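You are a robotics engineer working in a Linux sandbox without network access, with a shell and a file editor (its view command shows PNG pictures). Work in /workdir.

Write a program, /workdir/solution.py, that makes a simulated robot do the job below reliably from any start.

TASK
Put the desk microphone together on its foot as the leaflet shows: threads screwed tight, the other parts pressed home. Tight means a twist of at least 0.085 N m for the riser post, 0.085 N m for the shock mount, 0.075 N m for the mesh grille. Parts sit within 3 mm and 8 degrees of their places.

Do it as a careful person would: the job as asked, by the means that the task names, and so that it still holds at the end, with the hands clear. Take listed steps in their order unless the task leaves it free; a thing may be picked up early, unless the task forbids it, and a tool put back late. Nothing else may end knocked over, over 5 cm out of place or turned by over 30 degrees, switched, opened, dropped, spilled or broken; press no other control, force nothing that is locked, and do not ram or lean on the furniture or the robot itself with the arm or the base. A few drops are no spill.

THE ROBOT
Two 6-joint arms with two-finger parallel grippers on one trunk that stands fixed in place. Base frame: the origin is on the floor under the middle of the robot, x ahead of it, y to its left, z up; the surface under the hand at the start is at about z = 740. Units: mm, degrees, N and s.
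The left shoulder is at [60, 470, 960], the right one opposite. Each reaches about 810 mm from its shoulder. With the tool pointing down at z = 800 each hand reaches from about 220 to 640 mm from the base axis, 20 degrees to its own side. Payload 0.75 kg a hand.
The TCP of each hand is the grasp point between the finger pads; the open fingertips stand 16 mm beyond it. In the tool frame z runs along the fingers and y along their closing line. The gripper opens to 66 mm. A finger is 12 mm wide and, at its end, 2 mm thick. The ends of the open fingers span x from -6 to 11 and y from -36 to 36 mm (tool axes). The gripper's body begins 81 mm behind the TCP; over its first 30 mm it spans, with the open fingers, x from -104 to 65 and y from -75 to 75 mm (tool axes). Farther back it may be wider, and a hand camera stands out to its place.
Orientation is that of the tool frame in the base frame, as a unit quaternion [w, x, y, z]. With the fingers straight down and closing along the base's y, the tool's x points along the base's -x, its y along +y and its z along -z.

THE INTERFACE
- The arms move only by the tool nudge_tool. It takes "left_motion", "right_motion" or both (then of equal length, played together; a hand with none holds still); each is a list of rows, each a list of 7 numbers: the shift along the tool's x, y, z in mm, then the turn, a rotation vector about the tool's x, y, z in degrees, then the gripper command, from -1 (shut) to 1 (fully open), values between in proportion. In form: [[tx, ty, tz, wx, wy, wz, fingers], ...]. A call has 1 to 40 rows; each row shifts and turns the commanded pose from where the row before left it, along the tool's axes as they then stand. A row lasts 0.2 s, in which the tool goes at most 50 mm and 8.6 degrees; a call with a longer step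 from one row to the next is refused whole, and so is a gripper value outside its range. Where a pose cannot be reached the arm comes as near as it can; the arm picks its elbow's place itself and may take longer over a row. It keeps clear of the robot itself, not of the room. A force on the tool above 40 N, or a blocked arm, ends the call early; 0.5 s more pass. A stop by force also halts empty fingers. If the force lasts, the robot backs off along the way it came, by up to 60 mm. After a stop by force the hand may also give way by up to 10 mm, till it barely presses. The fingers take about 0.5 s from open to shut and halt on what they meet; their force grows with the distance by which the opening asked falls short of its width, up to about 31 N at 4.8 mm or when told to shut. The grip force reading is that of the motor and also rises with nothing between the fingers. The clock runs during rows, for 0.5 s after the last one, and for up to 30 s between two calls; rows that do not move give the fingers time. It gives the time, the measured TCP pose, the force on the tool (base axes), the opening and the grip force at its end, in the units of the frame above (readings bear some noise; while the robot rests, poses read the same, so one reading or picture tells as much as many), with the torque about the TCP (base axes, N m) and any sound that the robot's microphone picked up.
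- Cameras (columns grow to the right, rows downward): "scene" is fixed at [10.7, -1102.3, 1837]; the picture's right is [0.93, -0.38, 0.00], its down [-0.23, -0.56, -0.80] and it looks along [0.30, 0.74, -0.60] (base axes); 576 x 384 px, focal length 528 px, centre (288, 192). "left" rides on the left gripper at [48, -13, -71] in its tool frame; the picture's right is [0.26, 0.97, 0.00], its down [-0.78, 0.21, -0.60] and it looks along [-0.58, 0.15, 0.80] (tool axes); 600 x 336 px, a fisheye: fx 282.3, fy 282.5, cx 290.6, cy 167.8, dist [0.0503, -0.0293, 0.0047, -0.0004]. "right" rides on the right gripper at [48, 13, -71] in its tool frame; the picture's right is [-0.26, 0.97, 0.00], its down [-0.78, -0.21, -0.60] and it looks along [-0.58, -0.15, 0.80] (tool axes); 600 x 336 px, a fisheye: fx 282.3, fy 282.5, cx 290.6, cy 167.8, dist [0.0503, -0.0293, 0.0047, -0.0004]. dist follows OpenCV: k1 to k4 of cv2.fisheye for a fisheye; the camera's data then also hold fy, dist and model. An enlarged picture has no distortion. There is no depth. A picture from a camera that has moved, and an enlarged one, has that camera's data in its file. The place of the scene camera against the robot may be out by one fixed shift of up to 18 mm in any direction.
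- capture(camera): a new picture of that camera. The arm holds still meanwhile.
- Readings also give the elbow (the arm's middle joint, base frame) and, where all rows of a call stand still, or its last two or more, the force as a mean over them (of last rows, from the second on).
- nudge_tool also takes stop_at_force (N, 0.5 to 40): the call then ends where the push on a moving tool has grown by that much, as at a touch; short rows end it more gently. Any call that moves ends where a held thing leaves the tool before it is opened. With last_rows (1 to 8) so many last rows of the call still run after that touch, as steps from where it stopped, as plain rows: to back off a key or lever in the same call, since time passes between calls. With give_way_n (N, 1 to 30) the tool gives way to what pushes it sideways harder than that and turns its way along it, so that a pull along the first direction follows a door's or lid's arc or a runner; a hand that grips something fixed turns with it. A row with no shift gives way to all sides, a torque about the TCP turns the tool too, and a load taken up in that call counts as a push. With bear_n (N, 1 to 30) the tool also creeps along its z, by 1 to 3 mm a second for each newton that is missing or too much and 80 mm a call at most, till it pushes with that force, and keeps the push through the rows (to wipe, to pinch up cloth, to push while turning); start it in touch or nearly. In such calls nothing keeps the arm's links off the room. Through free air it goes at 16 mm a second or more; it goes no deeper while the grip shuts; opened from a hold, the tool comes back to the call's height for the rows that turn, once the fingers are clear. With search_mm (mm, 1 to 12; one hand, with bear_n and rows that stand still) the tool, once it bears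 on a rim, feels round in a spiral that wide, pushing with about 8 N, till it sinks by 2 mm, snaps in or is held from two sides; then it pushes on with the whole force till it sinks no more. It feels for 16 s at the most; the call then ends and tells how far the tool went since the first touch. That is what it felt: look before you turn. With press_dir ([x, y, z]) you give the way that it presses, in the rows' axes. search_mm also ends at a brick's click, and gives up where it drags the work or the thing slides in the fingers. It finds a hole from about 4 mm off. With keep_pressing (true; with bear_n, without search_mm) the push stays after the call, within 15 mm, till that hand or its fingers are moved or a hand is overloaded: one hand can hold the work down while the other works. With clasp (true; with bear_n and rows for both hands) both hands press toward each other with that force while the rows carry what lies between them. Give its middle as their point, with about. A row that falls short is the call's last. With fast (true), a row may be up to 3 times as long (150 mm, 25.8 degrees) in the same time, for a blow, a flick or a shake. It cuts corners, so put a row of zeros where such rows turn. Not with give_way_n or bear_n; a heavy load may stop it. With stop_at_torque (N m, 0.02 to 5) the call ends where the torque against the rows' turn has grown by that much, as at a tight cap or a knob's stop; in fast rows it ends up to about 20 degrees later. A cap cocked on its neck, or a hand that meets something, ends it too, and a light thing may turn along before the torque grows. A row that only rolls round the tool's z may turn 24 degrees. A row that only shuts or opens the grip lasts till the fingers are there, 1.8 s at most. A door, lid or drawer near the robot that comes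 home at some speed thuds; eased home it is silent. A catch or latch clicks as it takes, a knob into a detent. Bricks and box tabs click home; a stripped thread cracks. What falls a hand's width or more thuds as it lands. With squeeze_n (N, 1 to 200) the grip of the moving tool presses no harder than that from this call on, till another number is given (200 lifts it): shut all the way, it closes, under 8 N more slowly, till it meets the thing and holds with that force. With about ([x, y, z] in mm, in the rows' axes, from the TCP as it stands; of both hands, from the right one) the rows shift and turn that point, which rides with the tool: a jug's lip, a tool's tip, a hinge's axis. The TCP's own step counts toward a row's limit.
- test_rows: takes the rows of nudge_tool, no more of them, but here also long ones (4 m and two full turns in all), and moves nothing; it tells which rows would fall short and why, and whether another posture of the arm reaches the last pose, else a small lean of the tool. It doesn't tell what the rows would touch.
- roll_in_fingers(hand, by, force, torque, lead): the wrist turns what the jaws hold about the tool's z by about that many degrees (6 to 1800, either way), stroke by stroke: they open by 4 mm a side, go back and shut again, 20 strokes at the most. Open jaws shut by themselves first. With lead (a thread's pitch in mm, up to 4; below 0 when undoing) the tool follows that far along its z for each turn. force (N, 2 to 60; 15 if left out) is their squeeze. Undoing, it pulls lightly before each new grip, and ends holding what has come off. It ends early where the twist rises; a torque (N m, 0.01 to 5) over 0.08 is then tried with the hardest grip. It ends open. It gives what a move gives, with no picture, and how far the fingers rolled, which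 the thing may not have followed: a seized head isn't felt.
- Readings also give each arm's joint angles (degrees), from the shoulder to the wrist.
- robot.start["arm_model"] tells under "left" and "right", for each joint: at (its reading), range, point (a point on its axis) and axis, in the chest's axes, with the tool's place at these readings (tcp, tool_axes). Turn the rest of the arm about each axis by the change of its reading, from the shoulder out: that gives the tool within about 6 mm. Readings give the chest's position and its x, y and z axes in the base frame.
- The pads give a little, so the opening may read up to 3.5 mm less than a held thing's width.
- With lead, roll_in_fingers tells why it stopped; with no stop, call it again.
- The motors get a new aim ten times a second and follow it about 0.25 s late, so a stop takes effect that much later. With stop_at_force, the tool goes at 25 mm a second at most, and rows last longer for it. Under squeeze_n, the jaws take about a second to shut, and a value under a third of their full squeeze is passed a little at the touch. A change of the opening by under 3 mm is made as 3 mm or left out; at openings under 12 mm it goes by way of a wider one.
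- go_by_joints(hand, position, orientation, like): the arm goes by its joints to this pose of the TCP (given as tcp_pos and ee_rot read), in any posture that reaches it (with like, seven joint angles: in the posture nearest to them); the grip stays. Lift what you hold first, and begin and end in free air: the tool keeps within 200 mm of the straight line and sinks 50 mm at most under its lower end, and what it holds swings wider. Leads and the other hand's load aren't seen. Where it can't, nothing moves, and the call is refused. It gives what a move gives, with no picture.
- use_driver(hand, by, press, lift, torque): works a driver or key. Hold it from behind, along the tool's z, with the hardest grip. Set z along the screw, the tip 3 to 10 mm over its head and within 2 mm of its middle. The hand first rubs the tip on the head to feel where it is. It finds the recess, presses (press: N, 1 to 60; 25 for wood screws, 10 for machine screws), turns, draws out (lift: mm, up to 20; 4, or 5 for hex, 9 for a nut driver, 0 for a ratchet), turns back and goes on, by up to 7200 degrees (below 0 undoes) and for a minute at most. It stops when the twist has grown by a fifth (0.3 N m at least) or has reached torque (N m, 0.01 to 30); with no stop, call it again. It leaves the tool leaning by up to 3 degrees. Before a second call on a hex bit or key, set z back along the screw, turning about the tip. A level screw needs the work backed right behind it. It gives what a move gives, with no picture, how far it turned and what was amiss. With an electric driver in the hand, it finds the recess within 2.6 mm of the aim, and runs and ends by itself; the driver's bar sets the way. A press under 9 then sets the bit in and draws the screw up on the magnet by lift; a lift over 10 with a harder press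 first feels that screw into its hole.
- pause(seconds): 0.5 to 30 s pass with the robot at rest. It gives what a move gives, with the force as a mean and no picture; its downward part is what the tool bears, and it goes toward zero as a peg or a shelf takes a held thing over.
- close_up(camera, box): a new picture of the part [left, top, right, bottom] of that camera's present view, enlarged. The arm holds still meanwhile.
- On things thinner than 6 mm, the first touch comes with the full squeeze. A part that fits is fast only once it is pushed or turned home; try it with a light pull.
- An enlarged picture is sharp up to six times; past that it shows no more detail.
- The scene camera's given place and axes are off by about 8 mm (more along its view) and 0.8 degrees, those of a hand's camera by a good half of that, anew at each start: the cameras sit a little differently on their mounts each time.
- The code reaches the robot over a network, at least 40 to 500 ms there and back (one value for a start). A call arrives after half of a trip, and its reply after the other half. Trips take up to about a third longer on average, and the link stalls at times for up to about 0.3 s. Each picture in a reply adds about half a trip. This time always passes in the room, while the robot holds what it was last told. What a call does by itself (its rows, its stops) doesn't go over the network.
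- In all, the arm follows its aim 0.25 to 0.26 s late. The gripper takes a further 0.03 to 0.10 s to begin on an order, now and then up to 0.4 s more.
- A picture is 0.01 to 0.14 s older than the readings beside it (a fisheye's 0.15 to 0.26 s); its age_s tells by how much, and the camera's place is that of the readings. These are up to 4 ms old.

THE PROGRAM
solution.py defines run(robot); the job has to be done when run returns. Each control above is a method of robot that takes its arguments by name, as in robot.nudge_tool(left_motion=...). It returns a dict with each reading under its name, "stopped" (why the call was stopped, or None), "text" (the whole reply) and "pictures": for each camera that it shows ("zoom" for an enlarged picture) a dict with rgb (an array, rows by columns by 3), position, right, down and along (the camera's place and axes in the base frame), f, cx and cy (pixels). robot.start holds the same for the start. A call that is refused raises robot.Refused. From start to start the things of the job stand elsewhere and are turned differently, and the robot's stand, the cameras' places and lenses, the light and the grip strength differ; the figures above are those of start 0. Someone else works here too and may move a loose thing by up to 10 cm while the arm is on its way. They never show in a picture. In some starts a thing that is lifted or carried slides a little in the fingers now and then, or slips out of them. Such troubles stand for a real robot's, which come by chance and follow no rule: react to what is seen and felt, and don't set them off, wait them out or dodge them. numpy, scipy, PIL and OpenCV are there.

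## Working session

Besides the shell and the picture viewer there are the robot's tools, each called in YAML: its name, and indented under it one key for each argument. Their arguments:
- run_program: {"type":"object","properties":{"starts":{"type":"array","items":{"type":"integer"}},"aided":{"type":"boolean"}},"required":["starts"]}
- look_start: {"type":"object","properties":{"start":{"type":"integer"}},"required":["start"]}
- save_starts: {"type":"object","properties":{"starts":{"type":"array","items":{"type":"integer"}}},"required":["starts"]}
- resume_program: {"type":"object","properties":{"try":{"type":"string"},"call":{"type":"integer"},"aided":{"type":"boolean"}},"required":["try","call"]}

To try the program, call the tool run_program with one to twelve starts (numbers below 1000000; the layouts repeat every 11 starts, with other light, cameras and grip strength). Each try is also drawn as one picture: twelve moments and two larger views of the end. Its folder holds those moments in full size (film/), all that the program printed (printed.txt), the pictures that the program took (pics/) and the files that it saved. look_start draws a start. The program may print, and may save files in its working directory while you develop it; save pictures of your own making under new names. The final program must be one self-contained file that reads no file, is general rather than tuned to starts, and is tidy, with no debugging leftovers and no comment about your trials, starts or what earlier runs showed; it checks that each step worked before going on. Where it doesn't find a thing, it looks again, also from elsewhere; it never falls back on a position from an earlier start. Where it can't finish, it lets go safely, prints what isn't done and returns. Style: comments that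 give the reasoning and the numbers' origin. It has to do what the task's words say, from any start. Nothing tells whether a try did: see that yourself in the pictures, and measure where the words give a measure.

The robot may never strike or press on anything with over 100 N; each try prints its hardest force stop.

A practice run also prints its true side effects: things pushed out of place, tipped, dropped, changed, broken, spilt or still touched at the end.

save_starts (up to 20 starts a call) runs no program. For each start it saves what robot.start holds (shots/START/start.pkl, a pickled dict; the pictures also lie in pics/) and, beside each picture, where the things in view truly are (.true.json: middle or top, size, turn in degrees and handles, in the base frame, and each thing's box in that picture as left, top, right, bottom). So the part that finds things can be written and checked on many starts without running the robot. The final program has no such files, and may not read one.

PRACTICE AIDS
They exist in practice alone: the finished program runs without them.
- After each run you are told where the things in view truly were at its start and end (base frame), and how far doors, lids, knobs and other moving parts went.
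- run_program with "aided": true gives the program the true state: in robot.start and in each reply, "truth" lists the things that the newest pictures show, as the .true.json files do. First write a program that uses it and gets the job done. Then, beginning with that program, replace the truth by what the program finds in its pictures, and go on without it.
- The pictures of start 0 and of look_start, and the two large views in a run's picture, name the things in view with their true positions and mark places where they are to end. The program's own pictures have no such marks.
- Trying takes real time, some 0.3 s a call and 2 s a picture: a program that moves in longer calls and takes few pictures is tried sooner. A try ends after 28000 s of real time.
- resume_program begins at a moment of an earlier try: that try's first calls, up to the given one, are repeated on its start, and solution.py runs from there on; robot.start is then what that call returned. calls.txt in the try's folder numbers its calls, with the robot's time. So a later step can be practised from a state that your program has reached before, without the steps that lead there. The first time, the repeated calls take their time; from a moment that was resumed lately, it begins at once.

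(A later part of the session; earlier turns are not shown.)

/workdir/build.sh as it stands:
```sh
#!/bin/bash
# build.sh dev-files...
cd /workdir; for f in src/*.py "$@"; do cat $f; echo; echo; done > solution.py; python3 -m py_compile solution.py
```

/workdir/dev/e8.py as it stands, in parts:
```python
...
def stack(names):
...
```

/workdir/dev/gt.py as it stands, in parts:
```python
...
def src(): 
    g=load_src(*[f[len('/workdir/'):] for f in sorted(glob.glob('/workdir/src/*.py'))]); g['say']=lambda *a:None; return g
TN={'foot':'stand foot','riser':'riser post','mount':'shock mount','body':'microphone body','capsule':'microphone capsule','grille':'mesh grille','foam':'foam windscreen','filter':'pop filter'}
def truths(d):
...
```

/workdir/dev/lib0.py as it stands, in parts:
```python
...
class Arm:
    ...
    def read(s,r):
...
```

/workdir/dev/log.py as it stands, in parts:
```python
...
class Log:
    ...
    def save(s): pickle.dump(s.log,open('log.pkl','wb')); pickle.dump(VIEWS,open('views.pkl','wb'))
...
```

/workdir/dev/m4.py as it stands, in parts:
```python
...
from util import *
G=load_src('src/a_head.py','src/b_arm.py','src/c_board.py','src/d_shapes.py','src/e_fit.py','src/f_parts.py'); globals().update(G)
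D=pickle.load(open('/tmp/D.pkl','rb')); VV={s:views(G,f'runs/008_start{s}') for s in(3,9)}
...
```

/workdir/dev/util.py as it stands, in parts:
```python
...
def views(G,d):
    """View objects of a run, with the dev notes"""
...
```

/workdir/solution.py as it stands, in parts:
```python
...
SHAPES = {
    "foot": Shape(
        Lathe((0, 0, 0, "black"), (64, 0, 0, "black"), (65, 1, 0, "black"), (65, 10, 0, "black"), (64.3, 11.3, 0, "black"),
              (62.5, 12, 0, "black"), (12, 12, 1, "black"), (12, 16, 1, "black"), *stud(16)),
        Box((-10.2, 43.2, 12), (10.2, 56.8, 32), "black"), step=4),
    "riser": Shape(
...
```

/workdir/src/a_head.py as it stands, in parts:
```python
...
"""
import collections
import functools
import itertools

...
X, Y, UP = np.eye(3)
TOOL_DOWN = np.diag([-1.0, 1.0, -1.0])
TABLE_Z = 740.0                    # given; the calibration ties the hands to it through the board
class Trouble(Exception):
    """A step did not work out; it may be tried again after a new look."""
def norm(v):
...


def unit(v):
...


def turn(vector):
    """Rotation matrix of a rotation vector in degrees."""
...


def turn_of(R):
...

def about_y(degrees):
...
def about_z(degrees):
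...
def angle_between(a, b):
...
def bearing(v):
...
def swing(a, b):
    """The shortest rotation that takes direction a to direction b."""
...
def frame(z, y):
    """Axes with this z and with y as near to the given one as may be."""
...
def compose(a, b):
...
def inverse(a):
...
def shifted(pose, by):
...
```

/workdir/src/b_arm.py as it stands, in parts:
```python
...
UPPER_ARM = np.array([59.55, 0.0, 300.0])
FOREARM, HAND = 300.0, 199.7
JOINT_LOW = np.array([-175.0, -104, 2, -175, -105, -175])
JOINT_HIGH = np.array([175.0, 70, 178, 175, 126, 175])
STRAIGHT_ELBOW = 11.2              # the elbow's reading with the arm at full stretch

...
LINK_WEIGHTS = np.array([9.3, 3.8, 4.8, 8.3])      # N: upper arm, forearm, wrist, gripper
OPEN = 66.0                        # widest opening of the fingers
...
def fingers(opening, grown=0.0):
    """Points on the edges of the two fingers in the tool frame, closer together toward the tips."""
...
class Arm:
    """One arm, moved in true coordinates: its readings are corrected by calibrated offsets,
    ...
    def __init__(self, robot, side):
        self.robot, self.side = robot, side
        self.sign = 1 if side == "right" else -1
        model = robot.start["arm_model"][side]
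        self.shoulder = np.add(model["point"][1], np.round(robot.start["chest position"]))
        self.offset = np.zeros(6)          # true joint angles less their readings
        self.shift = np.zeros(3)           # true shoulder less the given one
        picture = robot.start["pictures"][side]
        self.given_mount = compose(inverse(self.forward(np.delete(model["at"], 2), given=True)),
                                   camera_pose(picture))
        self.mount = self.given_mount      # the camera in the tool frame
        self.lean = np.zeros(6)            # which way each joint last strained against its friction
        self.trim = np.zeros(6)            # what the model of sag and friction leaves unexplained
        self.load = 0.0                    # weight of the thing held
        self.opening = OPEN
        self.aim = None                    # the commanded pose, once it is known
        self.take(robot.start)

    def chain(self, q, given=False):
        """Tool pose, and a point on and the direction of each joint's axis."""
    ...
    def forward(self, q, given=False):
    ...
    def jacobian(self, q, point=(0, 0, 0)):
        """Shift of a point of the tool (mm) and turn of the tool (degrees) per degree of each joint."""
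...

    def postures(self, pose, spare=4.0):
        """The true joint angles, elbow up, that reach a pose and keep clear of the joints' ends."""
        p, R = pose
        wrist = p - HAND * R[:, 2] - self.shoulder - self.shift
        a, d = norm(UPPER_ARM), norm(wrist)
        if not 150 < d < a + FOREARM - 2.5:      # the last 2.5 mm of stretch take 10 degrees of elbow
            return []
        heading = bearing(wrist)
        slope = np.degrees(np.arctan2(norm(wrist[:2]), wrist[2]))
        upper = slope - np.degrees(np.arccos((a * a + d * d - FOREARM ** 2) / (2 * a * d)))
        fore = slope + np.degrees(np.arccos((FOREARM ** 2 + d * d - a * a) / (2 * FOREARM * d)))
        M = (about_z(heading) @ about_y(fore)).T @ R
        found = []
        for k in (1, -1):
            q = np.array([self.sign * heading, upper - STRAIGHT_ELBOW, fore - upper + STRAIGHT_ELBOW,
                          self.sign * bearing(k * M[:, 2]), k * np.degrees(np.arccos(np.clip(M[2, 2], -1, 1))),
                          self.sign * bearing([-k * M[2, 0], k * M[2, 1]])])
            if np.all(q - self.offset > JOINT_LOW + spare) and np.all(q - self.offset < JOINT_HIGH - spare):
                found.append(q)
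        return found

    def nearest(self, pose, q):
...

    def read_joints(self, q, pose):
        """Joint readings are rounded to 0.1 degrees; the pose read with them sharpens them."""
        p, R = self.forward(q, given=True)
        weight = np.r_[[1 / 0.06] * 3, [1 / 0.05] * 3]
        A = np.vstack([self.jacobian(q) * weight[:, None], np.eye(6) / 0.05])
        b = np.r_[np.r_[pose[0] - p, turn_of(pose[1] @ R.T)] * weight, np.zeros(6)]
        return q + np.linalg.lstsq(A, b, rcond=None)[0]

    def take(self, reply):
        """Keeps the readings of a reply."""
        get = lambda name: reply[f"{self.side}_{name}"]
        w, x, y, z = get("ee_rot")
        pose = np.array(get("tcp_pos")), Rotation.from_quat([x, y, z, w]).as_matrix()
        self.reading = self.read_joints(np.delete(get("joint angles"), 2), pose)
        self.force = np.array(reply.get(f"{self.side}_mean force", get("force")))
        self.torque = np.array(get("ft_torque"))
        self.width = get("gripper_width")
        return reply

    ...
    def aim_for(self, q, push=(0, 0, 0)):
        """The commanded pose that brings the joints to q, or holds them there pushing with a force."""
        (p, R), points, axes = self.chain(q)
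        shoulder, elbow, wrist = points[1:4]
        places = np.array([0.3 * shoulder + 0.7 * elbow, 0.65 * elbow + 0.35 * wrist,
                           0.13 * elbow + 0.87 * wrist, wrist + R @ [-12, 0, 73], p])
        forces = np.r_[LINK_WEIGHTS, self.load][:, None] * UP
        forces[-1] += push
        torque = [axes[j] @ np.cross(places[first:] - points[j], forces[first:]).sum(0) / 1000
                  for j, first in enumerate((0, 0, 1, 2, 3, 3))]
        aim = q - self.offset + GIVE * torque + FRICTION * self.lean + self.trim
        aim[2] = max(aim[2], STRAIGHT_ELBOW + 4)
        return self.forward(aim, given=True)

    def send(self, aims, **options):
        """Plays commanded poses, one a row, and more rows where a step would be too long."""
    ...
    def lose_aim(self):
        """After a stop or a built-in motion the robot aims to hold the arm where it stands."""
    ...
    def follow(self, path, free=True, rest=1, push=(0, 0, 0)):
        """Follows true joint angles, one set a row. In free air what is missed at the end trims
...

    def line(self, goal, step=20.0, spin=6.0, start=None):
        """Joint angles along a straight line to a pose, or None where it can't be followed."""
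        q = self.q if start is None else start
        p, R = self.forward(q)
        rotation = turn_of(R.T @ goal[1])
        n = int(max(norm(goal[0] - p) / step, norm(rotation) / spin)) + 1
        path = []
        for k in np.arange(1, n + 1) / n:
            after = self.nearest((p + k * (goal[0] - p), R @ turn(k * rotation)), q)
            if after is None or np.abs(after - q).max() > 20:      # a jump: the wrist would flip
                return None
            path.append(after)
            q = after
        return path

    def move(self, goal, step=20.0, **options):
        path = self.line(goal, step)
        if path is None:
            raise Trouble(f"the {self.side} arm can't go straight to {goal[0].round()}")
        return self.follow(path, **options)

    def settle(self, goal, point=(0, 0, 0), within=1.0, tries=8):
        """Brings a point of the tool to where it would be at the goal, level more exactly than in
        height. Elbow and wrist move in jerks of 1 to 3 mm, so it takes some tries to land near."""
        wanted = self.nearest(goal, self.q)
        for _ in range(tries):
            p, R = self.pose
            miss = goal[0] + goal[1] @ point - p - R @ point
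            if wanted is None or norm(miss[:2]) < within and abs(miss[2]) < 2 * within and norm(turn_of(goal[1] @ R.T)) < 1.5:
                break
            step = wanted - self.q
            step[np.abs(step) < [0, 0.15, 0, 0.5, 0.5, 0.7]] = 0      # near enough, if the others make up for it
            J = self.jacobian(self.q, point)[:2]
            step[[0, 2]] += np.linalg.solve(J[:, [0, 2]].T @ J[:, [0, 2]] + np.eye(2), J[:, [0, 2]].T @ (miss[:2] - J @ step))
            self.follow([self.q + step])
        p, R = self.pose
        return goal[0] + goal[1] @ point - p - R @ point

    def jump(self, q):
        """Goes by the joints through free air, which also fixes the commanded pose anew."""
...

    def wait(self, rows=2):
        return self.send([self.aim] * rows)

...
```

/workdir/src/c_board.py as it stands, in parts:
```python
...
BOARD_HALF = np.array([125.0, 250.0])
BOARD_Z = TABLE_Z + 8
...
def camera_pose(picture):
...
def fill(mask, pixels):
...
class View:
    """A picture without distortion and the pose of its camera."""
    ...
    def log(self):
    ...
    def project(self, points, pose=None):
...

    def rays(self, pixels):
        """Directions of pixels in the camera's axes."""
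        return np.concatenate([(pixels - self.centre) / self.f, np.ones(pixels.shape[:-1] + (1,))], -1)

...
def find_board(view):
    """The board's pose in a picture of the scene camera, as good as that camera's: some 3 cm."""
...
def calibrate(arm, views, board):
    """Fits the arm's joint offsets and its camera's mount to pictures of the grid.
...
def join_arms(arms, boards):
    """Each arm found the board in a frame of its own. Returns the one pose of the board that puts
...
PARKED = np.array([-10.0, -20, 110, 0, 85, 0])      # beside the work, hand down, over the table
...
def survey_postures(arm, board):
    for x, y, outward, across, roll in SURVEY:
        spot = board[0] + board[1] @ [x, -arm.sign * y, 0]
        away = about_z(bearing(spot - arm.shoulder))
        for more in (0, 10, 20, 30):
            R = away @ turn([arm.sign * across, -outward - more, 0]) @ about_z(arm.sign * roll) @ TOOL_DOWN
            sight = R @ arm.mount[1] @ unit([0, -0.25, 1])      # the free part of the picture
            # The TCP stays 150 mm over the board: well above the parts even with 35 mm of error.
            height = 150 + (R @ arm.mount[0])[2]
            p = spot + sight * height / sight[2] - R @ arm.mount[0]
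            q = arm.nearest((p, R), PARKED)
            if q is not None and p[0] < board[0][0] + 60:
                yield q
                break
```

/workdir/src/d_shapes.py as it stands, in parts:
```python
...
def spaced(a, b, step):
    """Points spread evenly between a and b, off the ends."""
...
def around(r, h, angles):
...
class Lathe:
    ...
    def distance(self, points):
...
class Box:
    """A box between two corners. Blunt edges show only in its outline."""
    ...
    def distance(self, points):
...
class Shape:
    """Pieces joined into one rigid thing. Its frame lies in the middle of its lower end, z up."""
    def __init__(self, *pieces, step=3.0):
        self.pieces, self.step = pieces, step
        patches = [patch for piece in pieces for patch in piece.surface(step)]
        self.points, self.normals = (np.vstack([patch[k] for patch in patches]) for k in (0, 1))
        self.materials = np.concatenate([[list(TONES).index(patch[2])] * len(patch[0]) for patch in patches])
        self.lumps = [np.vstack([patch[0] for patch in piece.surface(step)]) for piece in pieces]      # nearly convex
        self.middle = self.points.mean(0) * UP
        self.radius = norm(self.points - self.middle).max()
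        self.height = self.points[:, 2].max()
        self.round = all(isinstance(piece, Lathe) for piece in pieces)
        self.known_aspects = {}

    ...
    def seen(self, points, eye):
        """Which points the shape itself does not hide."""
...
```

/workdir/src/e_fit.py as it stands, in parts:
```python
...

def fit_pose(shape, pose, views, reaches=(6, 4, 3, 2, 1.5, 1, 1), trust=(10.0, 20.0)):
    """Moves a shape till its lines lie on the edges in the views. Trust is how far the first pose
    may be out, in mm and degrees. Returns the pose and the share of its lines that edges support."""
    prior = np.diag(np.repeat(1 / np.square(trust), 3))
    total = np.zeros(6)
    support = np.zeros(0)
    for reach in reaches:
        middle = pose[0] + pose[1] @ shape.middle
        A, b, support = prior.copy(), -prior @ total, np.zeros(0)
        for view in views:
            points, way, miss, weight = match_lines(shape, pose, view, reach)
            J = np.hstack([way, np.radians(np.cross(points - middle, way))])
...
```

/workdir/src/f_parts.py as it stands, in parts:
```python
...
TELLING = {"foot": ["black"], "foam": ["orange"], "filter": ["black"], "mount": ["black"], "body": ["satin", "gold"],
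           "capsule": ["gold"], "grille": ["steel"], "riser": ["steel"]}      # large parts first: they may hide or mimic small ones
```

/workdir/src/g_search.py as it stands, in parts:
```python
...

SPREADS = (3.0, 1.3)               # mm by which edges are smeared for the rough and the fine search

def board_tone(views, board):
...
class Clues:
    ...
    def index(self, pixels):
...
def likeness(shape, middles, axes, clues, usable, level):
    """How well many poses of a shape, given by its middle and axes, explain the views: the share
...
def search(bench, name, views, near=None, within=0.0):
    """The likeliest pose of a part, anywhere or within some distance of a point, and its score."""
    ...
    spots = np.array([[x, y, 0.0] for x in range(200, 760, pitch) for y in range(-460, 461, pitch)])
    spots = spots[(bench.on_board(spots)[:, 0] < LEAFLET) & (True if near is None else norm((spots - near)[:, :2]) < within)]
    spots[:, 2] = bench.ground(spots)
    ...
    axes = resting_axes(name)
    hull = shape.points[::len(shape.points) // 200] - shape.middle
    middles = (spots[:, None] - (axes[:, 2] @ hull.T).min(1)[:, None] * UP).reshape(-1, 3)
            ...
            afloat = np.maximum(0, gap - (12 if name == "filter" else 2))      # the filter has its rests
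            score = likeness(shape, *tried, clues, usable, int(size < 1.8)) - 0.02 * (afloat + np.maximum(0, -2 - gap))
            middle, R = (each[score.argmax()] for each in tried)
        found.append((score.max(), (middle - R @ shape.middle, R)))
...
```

```bash
cd /workdir; cp -r src dev/src_ctx3; python3 - <<'E'
import re
def sub(f,a,b):
    s=open(f).read(); assert s.count(a)==1,(f,a,s.count(a)); open(f,'w').write(s.replace(a,b))
def between(f,a,b,new):
    s=open(f).read(); i=s.index(a); j=s.index(b,i) if b else len(s); open(f,'w').write(s[:i]+new+s[j:])
f='src/b_arm.py'
sub(f,'''JOINT_LOW = np.array([-175.0, -104, 2, -175, -105, -175])
JOINT_HIGH = np.array([175.0, 70, 178, 175, 126, 175])
''','''# The wrist is kept bent one way: then each pose has one posture, and no path makes the wrist flip.
JOINT_LOW = np.array([-175.0, -104, 2, -175, 6, -175])
JOINT_HIGH = np.array([175.0, 70, 178, 175, 110, 175])
''')
sub(f,'''        self.load = 0.0                    # weight of the thing held
''','''        self.held = None                   # name of the part in the fingers, and its pose in the tool frame
''')
between(f,'    def postures(','    def read_joints','''    def posture(self, pose, spare=4.0):
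        """The true joint angles, elbow up, that reach a pose clear of the joints' ends, or None."""
        p, R = pose
        wrist = p - HAND * R[:, 2] - self.shoulder - self.shift
        a, d = norm(UPPER_ARM), norm(wrist)
        if not 150 < d < a + FOREARM - 2.5:      # the last 2.5 mm of stretch take 10 degrees of elbow
            return None
        heading = bearing(wrist)
        slope = np.degrees(np.arctan2(norm(wrist[:2]), wrist[2]))
        upper = slope - np.degrees(np.arccos((a * a + d * d - FOREARM ** 2) / (2 * a * d)))
        fore = slope + np.degrees(np.arccos((FOREARM ** 2 + d * d - a * a) / (2 * FOREARM * d)))
        M = (about_z(heading) @ about_y(fore)).T @ R
        q = np.array([self.sign * heading, upper - STRAIGHT_ELBOW, fore - upper + STRAIGHT_ELBOW,
                      self.sign * bearing(M[:, 2]), np.degrees(np.arccos(np.clip(M[2, 2], -1, 1))),
                      self.sign * bearing([-M[2, 0], M[2, 1]])])
        return q if np.all((q - self.offset > JOINT_LOW + spare) & (q - self.offset < JOINT_HIGH - spare)) else None

''')
sub(f,'''        forces = np.r_[LINK_WEIGHTS, self.load][:, None] * UP
        forces[-1] += push
''','''        forces = np.vstack([LINK_WEIGHTS[:, None] * UP, push])
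''')
between(f,'    def line(','    def move(','''    def along(self, poses, q):
        """Joint angles that lead on from q through some poses, as far as they can be followed."""
        path = [q]
        for pose in poses:
            q = self.posture(pose)
            if q is None or np.abs(q - path[-1]).max() > 20:
                break
            path.append(q)
        return path[1:]

    def line(self, goal, step=20.0, start=None):
        """Joint angles along a straight line to a pose, or None where it can't be followed."""
        q = self.q if start is None else start
        p, R = self.forward(q)
        spin = turn_of(R.T @ goal[1])
        n = int(max(norm(goal[0] - p) / step, norm(spin) / 6)) + 1
        path = self.along([(p + k * (goal[0] - p), R @ turn(k * spin)) for k in np.arange(1, n + 1) / n], q)
        return path if len(path) == n else None

''')
sub(f,"wanted = self.nearest(goal, self.q)","wanted = self.posture(goal)")
sub(f,'''    def wait(self''','''    def relax(self):
        """Takes the strain out of the arm, so that it doesn't spring when the fingers let go."""
        try:
            self.jump(self.q)
        except Trouble:
            self.send([self.aim_for(self.q)])

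    def twist(self, point, degrees, push=0.0, lead=0.0, **options):
        """Turns the tool about the line along its z through a point of it, sinking by a thread's lead.
        The last joint turns it; the first, fourth and fifth keep that line where it is."""
        start, (p, R) = self.q, self.pose
        fixed = p + R @ point
        self.lean, self.trim = np.zeros(6), np.zeros(6)
        aims = []
        for done in np.linspace(0, degrees, int(abs(degrees) / 8.3) + 2):
            q = start + self.sign * done * np.eye(6)[5]
            p, R = self.forward(q)
            J = self.jacobian(q, point)[:, [0, 3, 4]]
            A = np.vstack([J[:2], J[3:5], 0.3 * np.eye(3)])
            q[[0, 3, 4]] += np.linalg.lstsq(A, np.r_[(fixed - p - R @ point)[:2], np.zeros(5)], rcond=None)[0]
            aims.append(shifted(self.aim_for(q, -push * UP), -lead * done / 360 * UP))
        if norm(aims[0][0] - self.aim[0]) > 1:      # a call of its own, or taking up the push reads as a torque
            self.send(aims[:1])
        self.send(aims[1:], **options)

    def wait(self''')
sub(f,'''        self.torque = np.array(get("ft_torque"))
''','''        self.torque = get("ft_torque") @ pose[1][:, 2]      # about the tool's z
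''')
sub(f,'''        self.torque = get("ft_torque") @ pose[1][:, 2] ''','''        self.torque = pose[1][:, 2] @ get("ft_torque") ''')
sub('src/c_board.py',"q = arm.nearest((p, R), PARKED)","q = arm.posture((p, R))")
f='src/e_fit.py'
sub(f,'''def fit_pose(shape, pose, views, reaches=(6, 4, 3, 2, 1.5, 1, 1), trust=(10.0, 20.0)):
    """Moves a shape till its lines lie on the edges in the views. Trust is how far the first pose
    may be out, in mm and degrees. Returns the pose and the share of its lines that edges support."""
    prior = np.diag(np.repeat(1 / np.square(trust), 3))
''','''def fit_pose(shape, pose, views, doubt, axes=np.eye(3), reaches=(6, 4, 3, 2, 1.5, 1, 1)):
    """Moves a shape till its lines lie on the edges in the views. Doubt is how far the first pose may
    be out, in mm along and degrees about some axes. Returns the pose and the share of its lines that
    edges support."""
    axes = np.kron(np.eye(2), axes)
    prior = axes / np.square(doubt) @ axes.T
''')
f='src/g_search.py'
sub(f,"spots = spots[(bench.on_board(spots)[:, 0] < LEAFLET) & (True if near is None else norm((spots - near)[:, :2]) < within)]",
"spots = spots[(bench.on_board(spots)[:, 0] < FARTHEST) & (True if near is None else norm((spots - near)[:, :2]) < within)]")
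sub(f,'''            score = likeness(shape, *tried, clues, usable, int(size < 1.8)) - 0.02 * (afloat + np.maximum(0, -2 - gap))
''','''            astray = afloat + np.maximum(0, -2 - gap) + np.maximum(0, bench.on_board(tried[0])[:, 0] - FARTHEST)
            score = likeness(shape, *tried, clues, usable, int(size < 1.8)) - 0.02 * astray
''')
sub(f,'''SPREADS = (3.0, 1.3) ''','''FARTHEST = BOARD_HALF[0] + 10      # behind the board stands the leaflet, whose drawings mimic the parts
SPREADS = (3.0, 1.3) ''')
E
cat > src/h_plan.py <<'E'
# ---------------------------------------------------------------------------------------------
# Room to move, and grasps
# ---------------------------------------------------------------------------------------------

# The hand behind the fingers as balls (x, y, z, radius) in the tool frame, from side views of it:
# the rail, the wrist, and the block on its back. The camera's ball is added for each hand.
HAND_BALLS = np.array([(x, y, -94, 15) for x in (-12, 16) for y in range(-62, 63, 31)]
                      + [(0, 0, -130, 36), (0, 0, -165, 36), (0, 0, -200, 38), (-50, 0, -118, 20), (-88, 0, -116, 33)], float)
# What stands on the board, in its frame: two pegs and a ring, and the pop filter's two rests.
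FIXTURES = [Box((x - a, y - b, 0), (x + a, y + b, h), "wood")
            for x, y, a, b, h in [(-55, 112, 4, 4, 8), (-40, 185, 4, 4, 8), (25, 105, 10, 10, 13), (78, -57, 12, 10, 10), (78, -185, 12, 10, 13)]]
# The robot's platform ends at x = 175 and z = 835; the robot guards it by its uncorrected readings.
PLATFORM = Box((-400, -900, 0), (190, 900, 848), "black")
LEAFLET = BOARD_HALF[0] + 45       # it leans back from about this far behind the board's middle
PAD = np.array([3.0, 0, 0])        # the pads' middle line lies beside the TCP
APPROACH = 60.0                    # how far back along the tool a grasp or a release begins and ends

# Threads need the hand straight above them, which it can be only within 600 mm of its shoulder.
# So the foot is slid to this place, where both hands can be; no loose part may lie near it.
HOME = np.array([295.0, 0, TABLE_Z])
ELBOW_ROOM = 140.0

# Where each part is held: the point on it, its width there, the fingers' opening on the way, and
# the sides from which they may come. The first one is the hold in which the part is fitted.
Hold = collections.namedtuple("Hold", "point width opening sides")
ROUND = range(0, 360, 10)
HOLDS = {"foot": [Hold([0, 50, 24], 20.4, 36, (90, 270)), Hold([0, 50, 24], 13.6, 30, (0, 180))],
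         "riser": [Hold(27 * UP, 20, 36, ROUND)],
         "mount": [Hold(32 * UP, 58, OPEN, ROUND)],
         "body": [Hold(45 * UP, 38, 54, ROUND), Hold(35 * UP, 38, 48, ROUND)],
         "capsule": [Hold(20 * UP, 26, 42, ROUND)],
         "grille": [Hold(25 * UP, 40, 56, ROUND), Hold(25 * UP, 40, 50, ROUND)],
         "foam": [Hold(32 * UP, 54, OPEN, ROUND)],
         "filter": [Hold(38 * UP, 14.8, 30, (90, 270)), Hold(70 * UP, 7, 20, ROUND), Hold(95 * UP, 7, 20, ROUND)]}
Plan = collections.namedtuple("Plan", "cost arm pose q hold")


class Bench:
    """What stands where, and how much room that leaves."""

    def __init__(self, board):
        self.board = board
        self.shapes, self.poses = dict(SHAPES), {}

    def on_board(self, points):
        return (points - self.board[0]) @ self.board[1]

    def ground(self, points):
        return np.where(np.all(np.abs(self.on_board(points)[..., :2]) < BOARD_HALF, -1), BOARD_Z, TABLE_Z)

    def middle(self, name):
        return self.poses[name][0] + self.poses[name][1] @ self.shapes[name].middle

    def covered(self, view, but, nearer_than=np.inf):
        """The pixels of a view that the other parts take up."""
        mask = np.zeros(view.rgb.shape[:2], np.uint8)
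        for name, pose in self.poses.items():
            if name != but and norm(self.middle(name) - view.pose[0]) < nearer_than:
                view.cover(mask, self.shapes[name], pose)
        return cv2.dilate(mask, np.ones((7, 7))) > 0

    def clutter(self, points, but=()):
        """How far points are from the nearest thing other than the table and the board."""
        local = self.on_board(points)
        found = [PLATFORM.distance(points), np.maximum(LEAFLET - local[:, 0], points[:, 2] - 1020)]
        found += [fixture.distance(local) for fixture in FIXTURES]
        for name, (p, R) in self.poses.items():
            if name not in but and norm(points - self.middle(name)).min() < self.shapes[name].radius + 130:
                found.append(self.shapes[name].distance((points - p) @ R))
        return np.min(found, 0)

    def room(self, arm, q, opening, held=None, but=()):
        """The least gap round the fingers and what they hold, and round the rest of the arm, which is
        modelled more coarsely and has to keep 6 mm more."""
        (p, R), joints, _ = arm.chain(q)
        small = np.vstack(fingers(opening))
        if held:
            small = np.vstack([small, SHAPES[held[0]].hull @ held[1][1].T + held[1][0]])
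        balls = np.vstack([HAND_BALLS, [54, 15 * arm.sign, -79, 14]])
        points = np.vstack([np.vstack([small, balls[:, :3]]) @ R.T + p, spaced(joints[2], joints[3], 50)])
        radii = np.r_[np.zeros(len(small)), balls[:, 3] + 6, np.full(6, 46.0)]
        return (np.minimum(self.clutter(points, but), points[:, 2] - self.ground(points)) - radii).min()

    def route(self, arm, goal):
        """Postures that lead to a goal with 25 mm of room, or near its ends as much as they have.
        Where the direct way is blocked, the arm is raised at the shoulder."""
        room = lambda q: self.room(arm, q, arm.width, arm.held)
        share = np.linspace(0, 1, 25)[1:-1]
        for first, second in sorted(itertools.product((0, 10, 22, 40), repeat=2), key=sum):
            stops = [arm.q] + [q - lift * np.eye(6)[1] for q, lift in ((arm.q, first), (goal, second)) if lift] + [goal]
            legs = [(a, b, min(room(a) - 2, room(b) - 2, 25)) for a, b in zip(stops, stops[1:])]
            if all(room(a + k * (b - a)) > least for a, b, least in legs for k in share):
                return stops
        raise Trouble(f"there is no free way for the {arm.side} arm")

    def travel(self, arm, goal):
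        """Follows the route at up to 30 mm and 7 degrees a row, slower at both ends."""
        stops = self.route(arm, goal)
        fine = np.vstack([np.linspace(a, b, 20) for a, b in zip(stops, stops[1:])])
        poses = [arm.forward(q) for q in fine]
        steps = [max(norm(b[0] - a[0]) / 30, norm(turn_of(a[1].T @ b[1])) / 7) for a, b in zip(poses, poses[1:])]
        way = np.r_[0, np.maximum(steps, np.abs(np.diff(fine, axis=0)).max(1) / 9).cumsum()]
        speeds = np.r_[0.3, 0.6, np.ones(int(way[-1])), 0.6, 0.3]
        marks = speeds.cumsum() / speeds.sum() * way[-1]
        arm.follow(np.stack([np.interp(marks, way, joint) for joint in fine.T], 1))

    def in_the_way(self, points):
        """How far points are within the room that the foot needs at its home and on its way there."""
        way = np.linspace(self.poses["foot"][0], HOME, 20)
        apart = norm((points[:, None] - way)[..., :2])
        return np.maximum(ELBOW_ROOM - apart[:, -1], SHAPES["foot"].radius + 50 - apart.min(1))


def awkwardness(q):
    """A cost of a posture: a stretched elbow and a straight or twisted wrist make it less exact."""
    return max(0, 40 - q[2]) / 12 + max(0, 30 - q[4]) / 8 + (q[3] / 90) ** 2 + (q[5] / 170) ** 4 + (q[5] / 200) ** 2


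def backed(pose, by):
    """The pose drawn back along its own z."""
    return shifted(pose, -by * pose[1][:, 2])


def hold_pose(point, slant, side, flip, depth):
    """The tool's pose in a part's frame. The tool comes slanted from the part's top toward one of
    its sides; the point lies between the pads at a depth beyond the TCP."""
    R = about_z(side) @ about_y(slant) @ TOOL_DOWN @ about_z(180 * flip)
    return point - R @ (PAD + depth * UP), R


def grasps(bench, arms, name, slants, holds, chance):
    """Ways to take a part where it lies, the best first. Chance shuffles ways that are about as good."""
    found = []
    for arm, (rank, hold), slant, flip in itertools.product(arms, enumerate(holds), slants, (0, 1)):
        for side in hold.sides:
            pose = compose(bench.poses[name], hold_pose(hold.point, slant, side, flip, 8))
            q = arm.posture(pose, spare=8) if pose[1][2, 2] < -0.45 else None
            if q is not None:
                # A closing line that isn't level makes one finger touch first and roll the part.
                cost = awkwardness(q) + 6 * abs(pose[1][2, 1]) + 2 * (1 + pose[1][2, 2]) + rank + chance()
                found.append((cost, arm, hold, slant, side, flip))
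    for cost, arm, hold, *angles in sorted(found, key=lambda item: item[0]):
        for depth in (4, 6, 8, 10, 12):
            pose = compose(bench.poses[name], hold_pose(hold.point, *angles, depth))
            q = arm.posture(pose, spare=7)
            if q is None or bench.room(arm, q, hold.opening) < 0.5:
                continue
            back, up = (arm.line(end, step=12, start=q) for end in (backed(pose, APPROACH), shifted(pose, 40 * UP)))
            if back and up and all(bench.room(arm, other, hold.opening) > 0.5 for other in back):
                yield Plan(cost, arm, pose, q, hold)
                break


def free_spots(bench, arm, name, chance):
    """Flat places on the board or the table with room round them, the best for this arm first."""
    spots = np.array([[x, y, 0.0] for x in range(260, 560, 15) for y in range(-330, 331, 15)])
    spots[:, 2] = bench.ground(spots)
    to_edge = np.abs(Box([*-BOARD_HALF, -999], [*BOARD_HALF, 999], "").distance(bench.on_board(spots)))
    room = bench.clutter(spots + 8 * UP, but=[name])
    reach = norm((spots - arm.shoulder)[:, :2])
    cost = np.abs(reach - 420) / 100 + np.maximum(0, 130 - room) / 25 + np.maximum(0, 330 - spots[:, 0]) / 40
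    cost += [chance() for _ in spots]
    found = []
    for i in np.argsort(cost):
        if (room[i] > 50 and to_edge[i] > 35 and abs(reach[i] - 410) < 130 and bench.in_the_way(spots[i:i + 1]) < -10
                and all(norm(spots[i] - other) > 55 for other in found)):
            found.append(spots[i])
    return found[:5]


def standing(spots):
    return [(rank / 2, (spot, about_z(yaw))) for rank, spot in enumerate(spots) for yaw in range(0, 360, 10)]


def lying(bench, arm, name, held, spots):
    """Poses of a held part on its side, the better the easier it then is to take it so that it can be
    stood up: slanted from its top, with the block on the hand's back toward that top."""
    shape, point = SHAPES[name], HOLDS[name][0].point
    below = held[1][2] * ([1, 1, 0] if shape.round else Y)      # the tool as upright as may be; the hoop flat
    flat = frame(X, UP) @ frame(UP, -below).T
    low = ((shape.hull - point) @ flat.T)[:, 2].min()
    found = []
    for (rank, spot), yaw in itertools.product(enumerate(spots), range(0, 360, 15)):
        R = about_z(yaw) @ flat
        pose = spot - low * UP - R @ point, R
        q = arm.posture((spot - low * UP, about_z(yaw) @ about_y(33) @ TOOL_DOWN), spare=20)
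        points = shape.hull @ R.T + pose[0]
        if q is not None and np.all(bench.ground(points) == spot[2]) and bench.clutter(points, but=[name]).min() > 20:
            # Fingers on the filter's thin stem reach below it; it is then let go a little above the table.
            found += [(rank / 2 + awkwardness(q) + gap, shifted(pose, gap * UP)) for gap in ((0,) if shape.round else (0, 4, 8, 12))]
    return found


def placings(bench, arm, name, held, hold, poses):
    """Ways to put a held part into one of some poses, each with a cost of its own; the best first."""
    found = []
    for cost, pose in poses:
        pose = compose(pose, inverse(held))
        q = arm.posture(pose, spare=8)
        if q is not None:
            found.append(Plan(cost + awkwardness(q), arm, pose, q, hold))
    for plan in sorted(found, key=lambda plan: plan.cost):
        if bench.room(arm, plan.q, hold.opening, but=[name]) > 0.5:
            paths = [arm.line(end, start=plan.q) for end in (shifted(plan.pose, 40 * UP), backed(plan.pose, APPROACH))]
            if all(paths) and all(bench.room(arm, q, hold.opening, but=[name]) > 0.5 for q in paths[0] + paths[1]):
                yield plan


def viewpoints(bench, arm, at, distance, slope, chance):
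    """Postures from which the hand's camera sees a point, with the way it looks; the best first.
    Slope is how far from straight down it should look."""
    sight = arm.mount[1] @ unit([0, -0.3, 1])      # toward the picture's top, clear of the fingers
    found = []
    for tilt, side, roll in itertools.product((15, 35, 50, 62), range(0, 360, 20), (-60, 0, 60)):
        look = about_z(side) @ about_y(tilt) @ -UP
        R = about_z(bearing(at - arm.shoulder) + roll) @ TOOL_DOWN
        R = swing(R @ sight, look) @ R
        q = arm.posture((at - look * distance - R @ arm.mount[0], R), spare=8)
        if q is not None:
            found.append((awkwardness(q) + abs(tilt - slope) / 25 + np.abs(q - arm.q).max() / 150 + chance(), q, look))
    for _, q, look in sorted(found, key=lambda item: item[0]):
        if bench.room(arm, q, arm.width, arm.held) > 20:
            yield q, look
E
python3 - <<'E'
def sub(f,a,b):
    s=open(f).read(); assert s.count(a)==1,(f,a,s.count(a)); open(f,'w').write(s.replace(a,b))
sub('/workdir/src/c_board.py','''    def rays(self, pixels):''','''    def cover(self, mask, shape, pose):
        for points in shape.lumps:
            points = points @ pose[1].T + pose[0]
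            points = points[(points - self.pose[0]) @ self.pose[1][:, 2] > 10]      # in front of the lens
            if len(points):
                fill(mask, self.project(points))

    def rays(self, pixels):''')
sub('/workdir/src/d_shapes.py','''        self.middle = self.points.mean(0) * UP
''','''        self.hull = self.points[::len(self.points) // 200]      # enough points to tell what it touches
        self.middle = self.points.mean(0) * UP
''')
sub('/workdir/src/g_search.py',"hull = shape.points[::len(shape.points) // 200] - shape.middle","hull = shape.hull - shape.middle")
E
```

```text
(no output)
```

```bash
cd /workdir; python3 - <<'E'
def sub(f,a,b):
    s=open(f).read(); assert s.count(a)==1,(f,a,s.count(a)); open(f,'w').write(s.replace(a,b))
def between(f,a,b,new):
    s=open(f).read(); i=s.index(a); j=s.index(b,i) if b else len(s); open(f,'w').write(s[:i]+new+s[j:])
f='src/h_plan.py'
sub(f,"HOME = np.array([295.0, 0, TABLE_Z])","HOME = np.array([300.0, 0, TABLE_Z])")
between(f,'    def in_the_way','def awkwardness','''    def in_the_way(self, point, radius):
        """Whether a thing there crowds the foot at its home, or blocks its way to it."""
        apart = norm((np.linspace(self.poses["foot"][0], HOME, 30) - point)[:, :2])
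        return apart[-1] < ELBOW_ROOM + radius or apart.argmin() > 0 and apart.min() < SHAPES["foot"].radius + radius + 10


''')
sub(f,"ELBOW_ROOM = 140.0","ELBOW_ROOM = 105.0")
sub(f,"bench.in_the_way(spots[i:i + 1]) < -10","not bench.in_the_way(spots[i], 55)")
sub(f,"arm.follow(np.stack([np.interp(marks, way, joint) for joint in fine.T], 1))","arm.follow(np.stack([np.interp(marks, way, joint) for joint in fine.T], 1), rest=2)")
sub(f,"room = lambda q: self.room(arm, q, arm.width, arm.held)","room = lambda q: self.room(arm, q, max(arm.width, arm.opening), arm.held)")
sub(f,'''def viewpoints(''','''def slides(bench, plan, spin):
    """Joint paths that slide the foot toward its home in a grasp while turning it by all or some of
    a spin, as far as the arm can follow; each with how much of the work it gets done."""
    p, R = start = bench.poses["foot"]
    grip = compose(inverse(start), plan.pose)
    lean = turn_of(swing(R[:, 2], UP))
    rim = around(SHAPES["foot"].radius, 0, np.linspace(0, 2 * np.pi, 36))
    for degrees in (spin, spin / 2, 0):
        work = norm(HOME - p) / 12 + abs(degrees) / 5      # in rows of 12 mm or 5 degrees
        poses = []
        for k in np.arange(1, int(work) + 3) / (int(work) + 2):
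            at = p + k * (HOME - p)
            at[2] = TABLE_Z + (BOARD_Z - TABLE_Z) * np.sqrt(np.mean(bench.ground(at + rim) == BOARD_Z))      # over the edge
            poses.append(compose((at, about_z(k * degrees) @ turn(min(1, 3 * k) * lean) @ R), grip))
        path = plan.arm.along(poses, plan.q)
        while path and not plan.arm.line(backed(plan.arm.forward(path[-1]), APPROACH), start=path[-1]):
            path.pop()
        if path:
            yield work * len(path) / len(poses), path


def viewpoints(''')
f='src/f_parts.py'
s=open(f).read()
s+='''
# How the parts go on, in the leaflet's order: where each comes to sit in the foot's frame, and how
# far above that it first meets what takes it. Measured on the parts and on the finished microphone.
Joint = collections.namedtuple("Joint", "seat entry")
JOINTS = {"riser": Joint(18 * UP, 10), "mount": Joint(58 * UP, 11), "body": Joint(75.5 * UP, 14),
          "capsule": Joint(135.5 * UP, 10), "grille": Joint(137.5 * UP, 8), "foam": Joint(137.5 * UP, 45),
          "filter": Joint(np.array([0, 50, 13.5]), 18.5)}
# The threads go three turns of 1.6 mm. They are turned with a squeeze (N) under which the pads slip at
# about 0.2 N m: twice what is asked, and no more, whatever the torque reading says.
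PITCH = 1.6
THREADS = {"riser": 200, "mount": 11, "grille": 15}


def stack_of(names):
    """The foot with these round parts on it, as one shape."""
    pieces = [copy.copy(piece) for name in names for piece in SHAPES[name].pieces]
    for piece, name in zip(pieces, names):
        piece.place = JOINTS[name].seat, np.eye(3)
    return Shape(*SHAPES["foot"].pieces, *pieces)
'''
open(f,'w').write(s)
sub('src/a_head.py',"import collections\n","import collections\nimport copy\n")
E
cat > src/i_job.py <<'E'
# ---------------------------------------------------------------------------------------------
# Looking
# ---------------------------------------------------------------------------------------------

LIKE_ENOUGH = 0.6                  # a part scores 0.73 and more in a search where it is
SUPPORTED = 0.27                   # edges support 0.31 and more of a right fit, 0.25 at most of a wrong one
# Spots on the board's plane (y toward the arm's own side) whose views cover the table within reach.
OVERVIEW = [(-200, 280), (-200, 70), (-60, 70), (60, 70), (50, 280), (-70, 300)]


class Eyes:
    """Finds the parts with the hands' cameras. One arm works at a time; the other stays parked."""

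    def __init__(self, robot):
        self.robot = robot
        self.arms = [Arm(robot, "left"), Arm(robot, "right")]
        self.arm = self.arms[0]
        self.bench = None
        self.dice = np.random.default_rng(0)
        self.setbacks = 0

    def chance(self):
        """A random cost, so that what has failed is not tried in just the same way again."""
        return self.dice.random() * min(self.setbacks, 3) / 2

    def use(self, arm):
        if arm is not self.arm:
            self.bench.travel(self.arm, PARKED)
            self.arm = arm

    def nearest_arm(self, point):
        return min(self.arms, key=lambda arm: norm(point - arm.shoulder))

    def set_up(self):
        """Finds the board, calibrates both arms on it, and finds all parts."""
        picture = self.robot.start["pictures"]["scene"]
        board = find_board(View(picture, camera_pose(picture)))
        for arm in self.arms:
            arm.jump(PARKED)
        if board is None:
            picture = self.robot.capture(camera="scene")["pictures"]["scene"]
            board = find_board(View(picture, camera_pose(picture)))
        if board is None:
            raise Trouble("the board is not to be seen")
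        boards, taken = zip(*(self.calibrated(arm, board) for arm in self.arms))
        self.bench = Bench(join_arms(self.arms, boards))
        for arm, views in zip(self.arms, taken):
            for view in views:
                view.pose = compose(arm.forward(view.reading + arm.offset), arm.mount)
            arm.tone = board_tone(views, self.bench.board)
        say("board", self.bench.board[0], [(a.offset, a.shift) for a in self.arms])  #D
        views = self.overview() + taken[0] + taken[1]
        for name in TELLING:
            self.bench.poses[name], score = search(self.bench, name, views)
            say("found", name, round(score, 2), self.bench.middle(name), self.bench.poses[name][1][:, 2], truth(self, name))  #D

    def calibrated(self, arm, board):
        """Takes pictures of the grid till seven of them agree on the arm's errors."""
        views, found = [], board
        for aside in (0, 25, -25):
            for q in list(survey_postures(arm, shifted(found, aside * Y))):
                arm.jump(q)
                arm.wait()
                views.append(arm.look())
            arm.jump(PARKED)
            found, agreeing = calibrate(arm, views, found)
            say("calibrated", arm.side, len(views), agreeing)  #D
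            if agreeing >= 7:
                return found, views
        raise Trouble(f"the {arm.side} arm can't be calibrated on the board")

    def overview(self):
        views = []
        for arm in sorted(self.arms, key=lambda arm: arm is not self.arm):
            self.use(arm)
            for x, y in OVERVIEW:
                at = self.bench.board[0] + self.bench.board[1] @ [x, -arm.sign * y, 0]
                views += self.views(None, at, 320, 220, count=1)
        return views

    def look(self, name, at, radius):
        """A picture of a part, in which what may hide it is marked."""
        arm = self.arm
        view = arm.look(at, radius)
        view.distance = norm(at - view.pose[0])
        if name:
            view.hidden |= self.bench.covered(view, but=name, nearer_than=view.distance - 20)
        if arm.held and arm.held[0] != name:
            mask = np.zeros_like(view.hidden)
            view.cover(mask, SHAPES[arm.held[0]], compose(arm.pose, arm.held[1]))
            view.hidden |= cv2.dilate(mask, np.ones((25, 25)))
        return view

    def views(self, name, at, distance, radius, count=2, slope=32):
        """Pictures of a place from directions that differ by 45 degrees or, failing that, by 20."""
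        views, looks = [], []
        for apart in (45, 20):
            for q, look in viewpoints(self.bench, self.arm, at, distance, slope, self.chance):
                if all(angle_between(look, other) > apart for other in looks):
                    self.bench.travel(self.arm, q)
                    looks.append(look)
                    views.append(self.look(name, at, radius))
                    if len(views) == count:
                        return views
        return views

    def study(self, name):
        """Measures a thing on the table from close by. If it has gone, it is looked for round that
        place, and then everywhere."""
        bench = self.bench
        shape = bench.shapes[name]
        for within in (0, 160, np.inf):
            self.use(self.nearest_arm(bench.middle(name)))
            if within:
                views = self.views(None, bench.middle(name), 300, 220, count=3) if within < np.inf else self.overview()
                pose, score = search(bench, name, views, bench.middle(name), within)
                say("  searched", name, within, round(score, 2), pose and pose[0], truth(self, name))  #D
                if pose is None:
                    continue
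                bench.poses[name] = pose
                self.use(self.nearest_arm(bench.middle(name)))
            views = self.views(name, bench.middle(name), 135 + shape.radius, shape.radius + 25)
            pose, score = search(bench, name, views, bench.middle(name), 20)
            if score > LIKE_ENOUGH:
                pose, support = fit_pose(shape, pose, views, doubt=(5, 5, 3, 5, 5, 8))
                say("study", name, len(views), round(score, 2), round(support, 2), pose[0], pose[1][:, 2], round(bearing(pose[1][:, 1])), truth(self, name))  #D
                if support > SUPPORTED:
                    bench.poses[name] = pose
                    return
            say("  not there", name, round(score, 2), truth(self, name))  #D
        raise Trouble(f"the {name} is not to be found")

    def confirm(self, name, views, doubt=(4, 4, 1.5, 1, 1, 3)):
        """Fits a thing anew where it was last seen."""
        old = self.bench.middle(name)
        pose, support = fit_pose(self.bench.shapes[name], self.bench.poses[name], views, doubt)
        say("  confirm", name, round(support, 2), pose[0] + pose[1] @ self.bench.shapes[name].middle - old, pose[1][:, 2])  #D
        if support < SUPPORTED:
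            raise Trouble(f"the {name} is not where it was")
        self.bench.poses[name] = pose

    def look_in_hand(self, point):
        """Measures how the held part lies in the fingers. The pads fix it across them; along them it
        may have slid, or swung about their closing line."""
        arm = self.arm
        name, (p, R) = arm.held
        shape, middle = SHAPES[name], p + R @ point
        view = self.look(name, arm.pose[0] + arm.pose[1] @ (p + R @ point * 0.7), min(shape.radius + 10, 50))
        fits = []
        for x, z, swung in [(0, 0, 0), (5, 0, 0), (-5, 0, 0), (0, 6, 0), (0, 0, 12), (0, 0, -12)]:
            axes = about_y(swung) @ R
            guess = compose(arm.pose, (middle + [x, 0, z] - axes @ point, axes))
            pose, support = fit_pose(shape, guess, [view], (3, 0.7, 3, 1.5, 7, 1.5), arm.pose[1], (4, 3, 2, 1.5, 1, 1))
            fits.append((support + (0 if fits else 0.03), compose(inverse(arm.pose), pose)))
        support, held = max(fits, key=lambda fit: fit[0])
        say("  in hand", name, [round(float(f[0]), 2) for f in fits], held[0] + held[1] @ point, held[1][:, 2], "was", middle, R[:, 2], arm.width)  #D
        if support < SUPPORTED:
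            raise Trouble(f"the {name} doesn't lie in the fingers as it should")
        arm.held = name, held
E
cat > src/j_job.py <<'E'
# ---------------------------------------------------------------------------------------------
# Handling the parts
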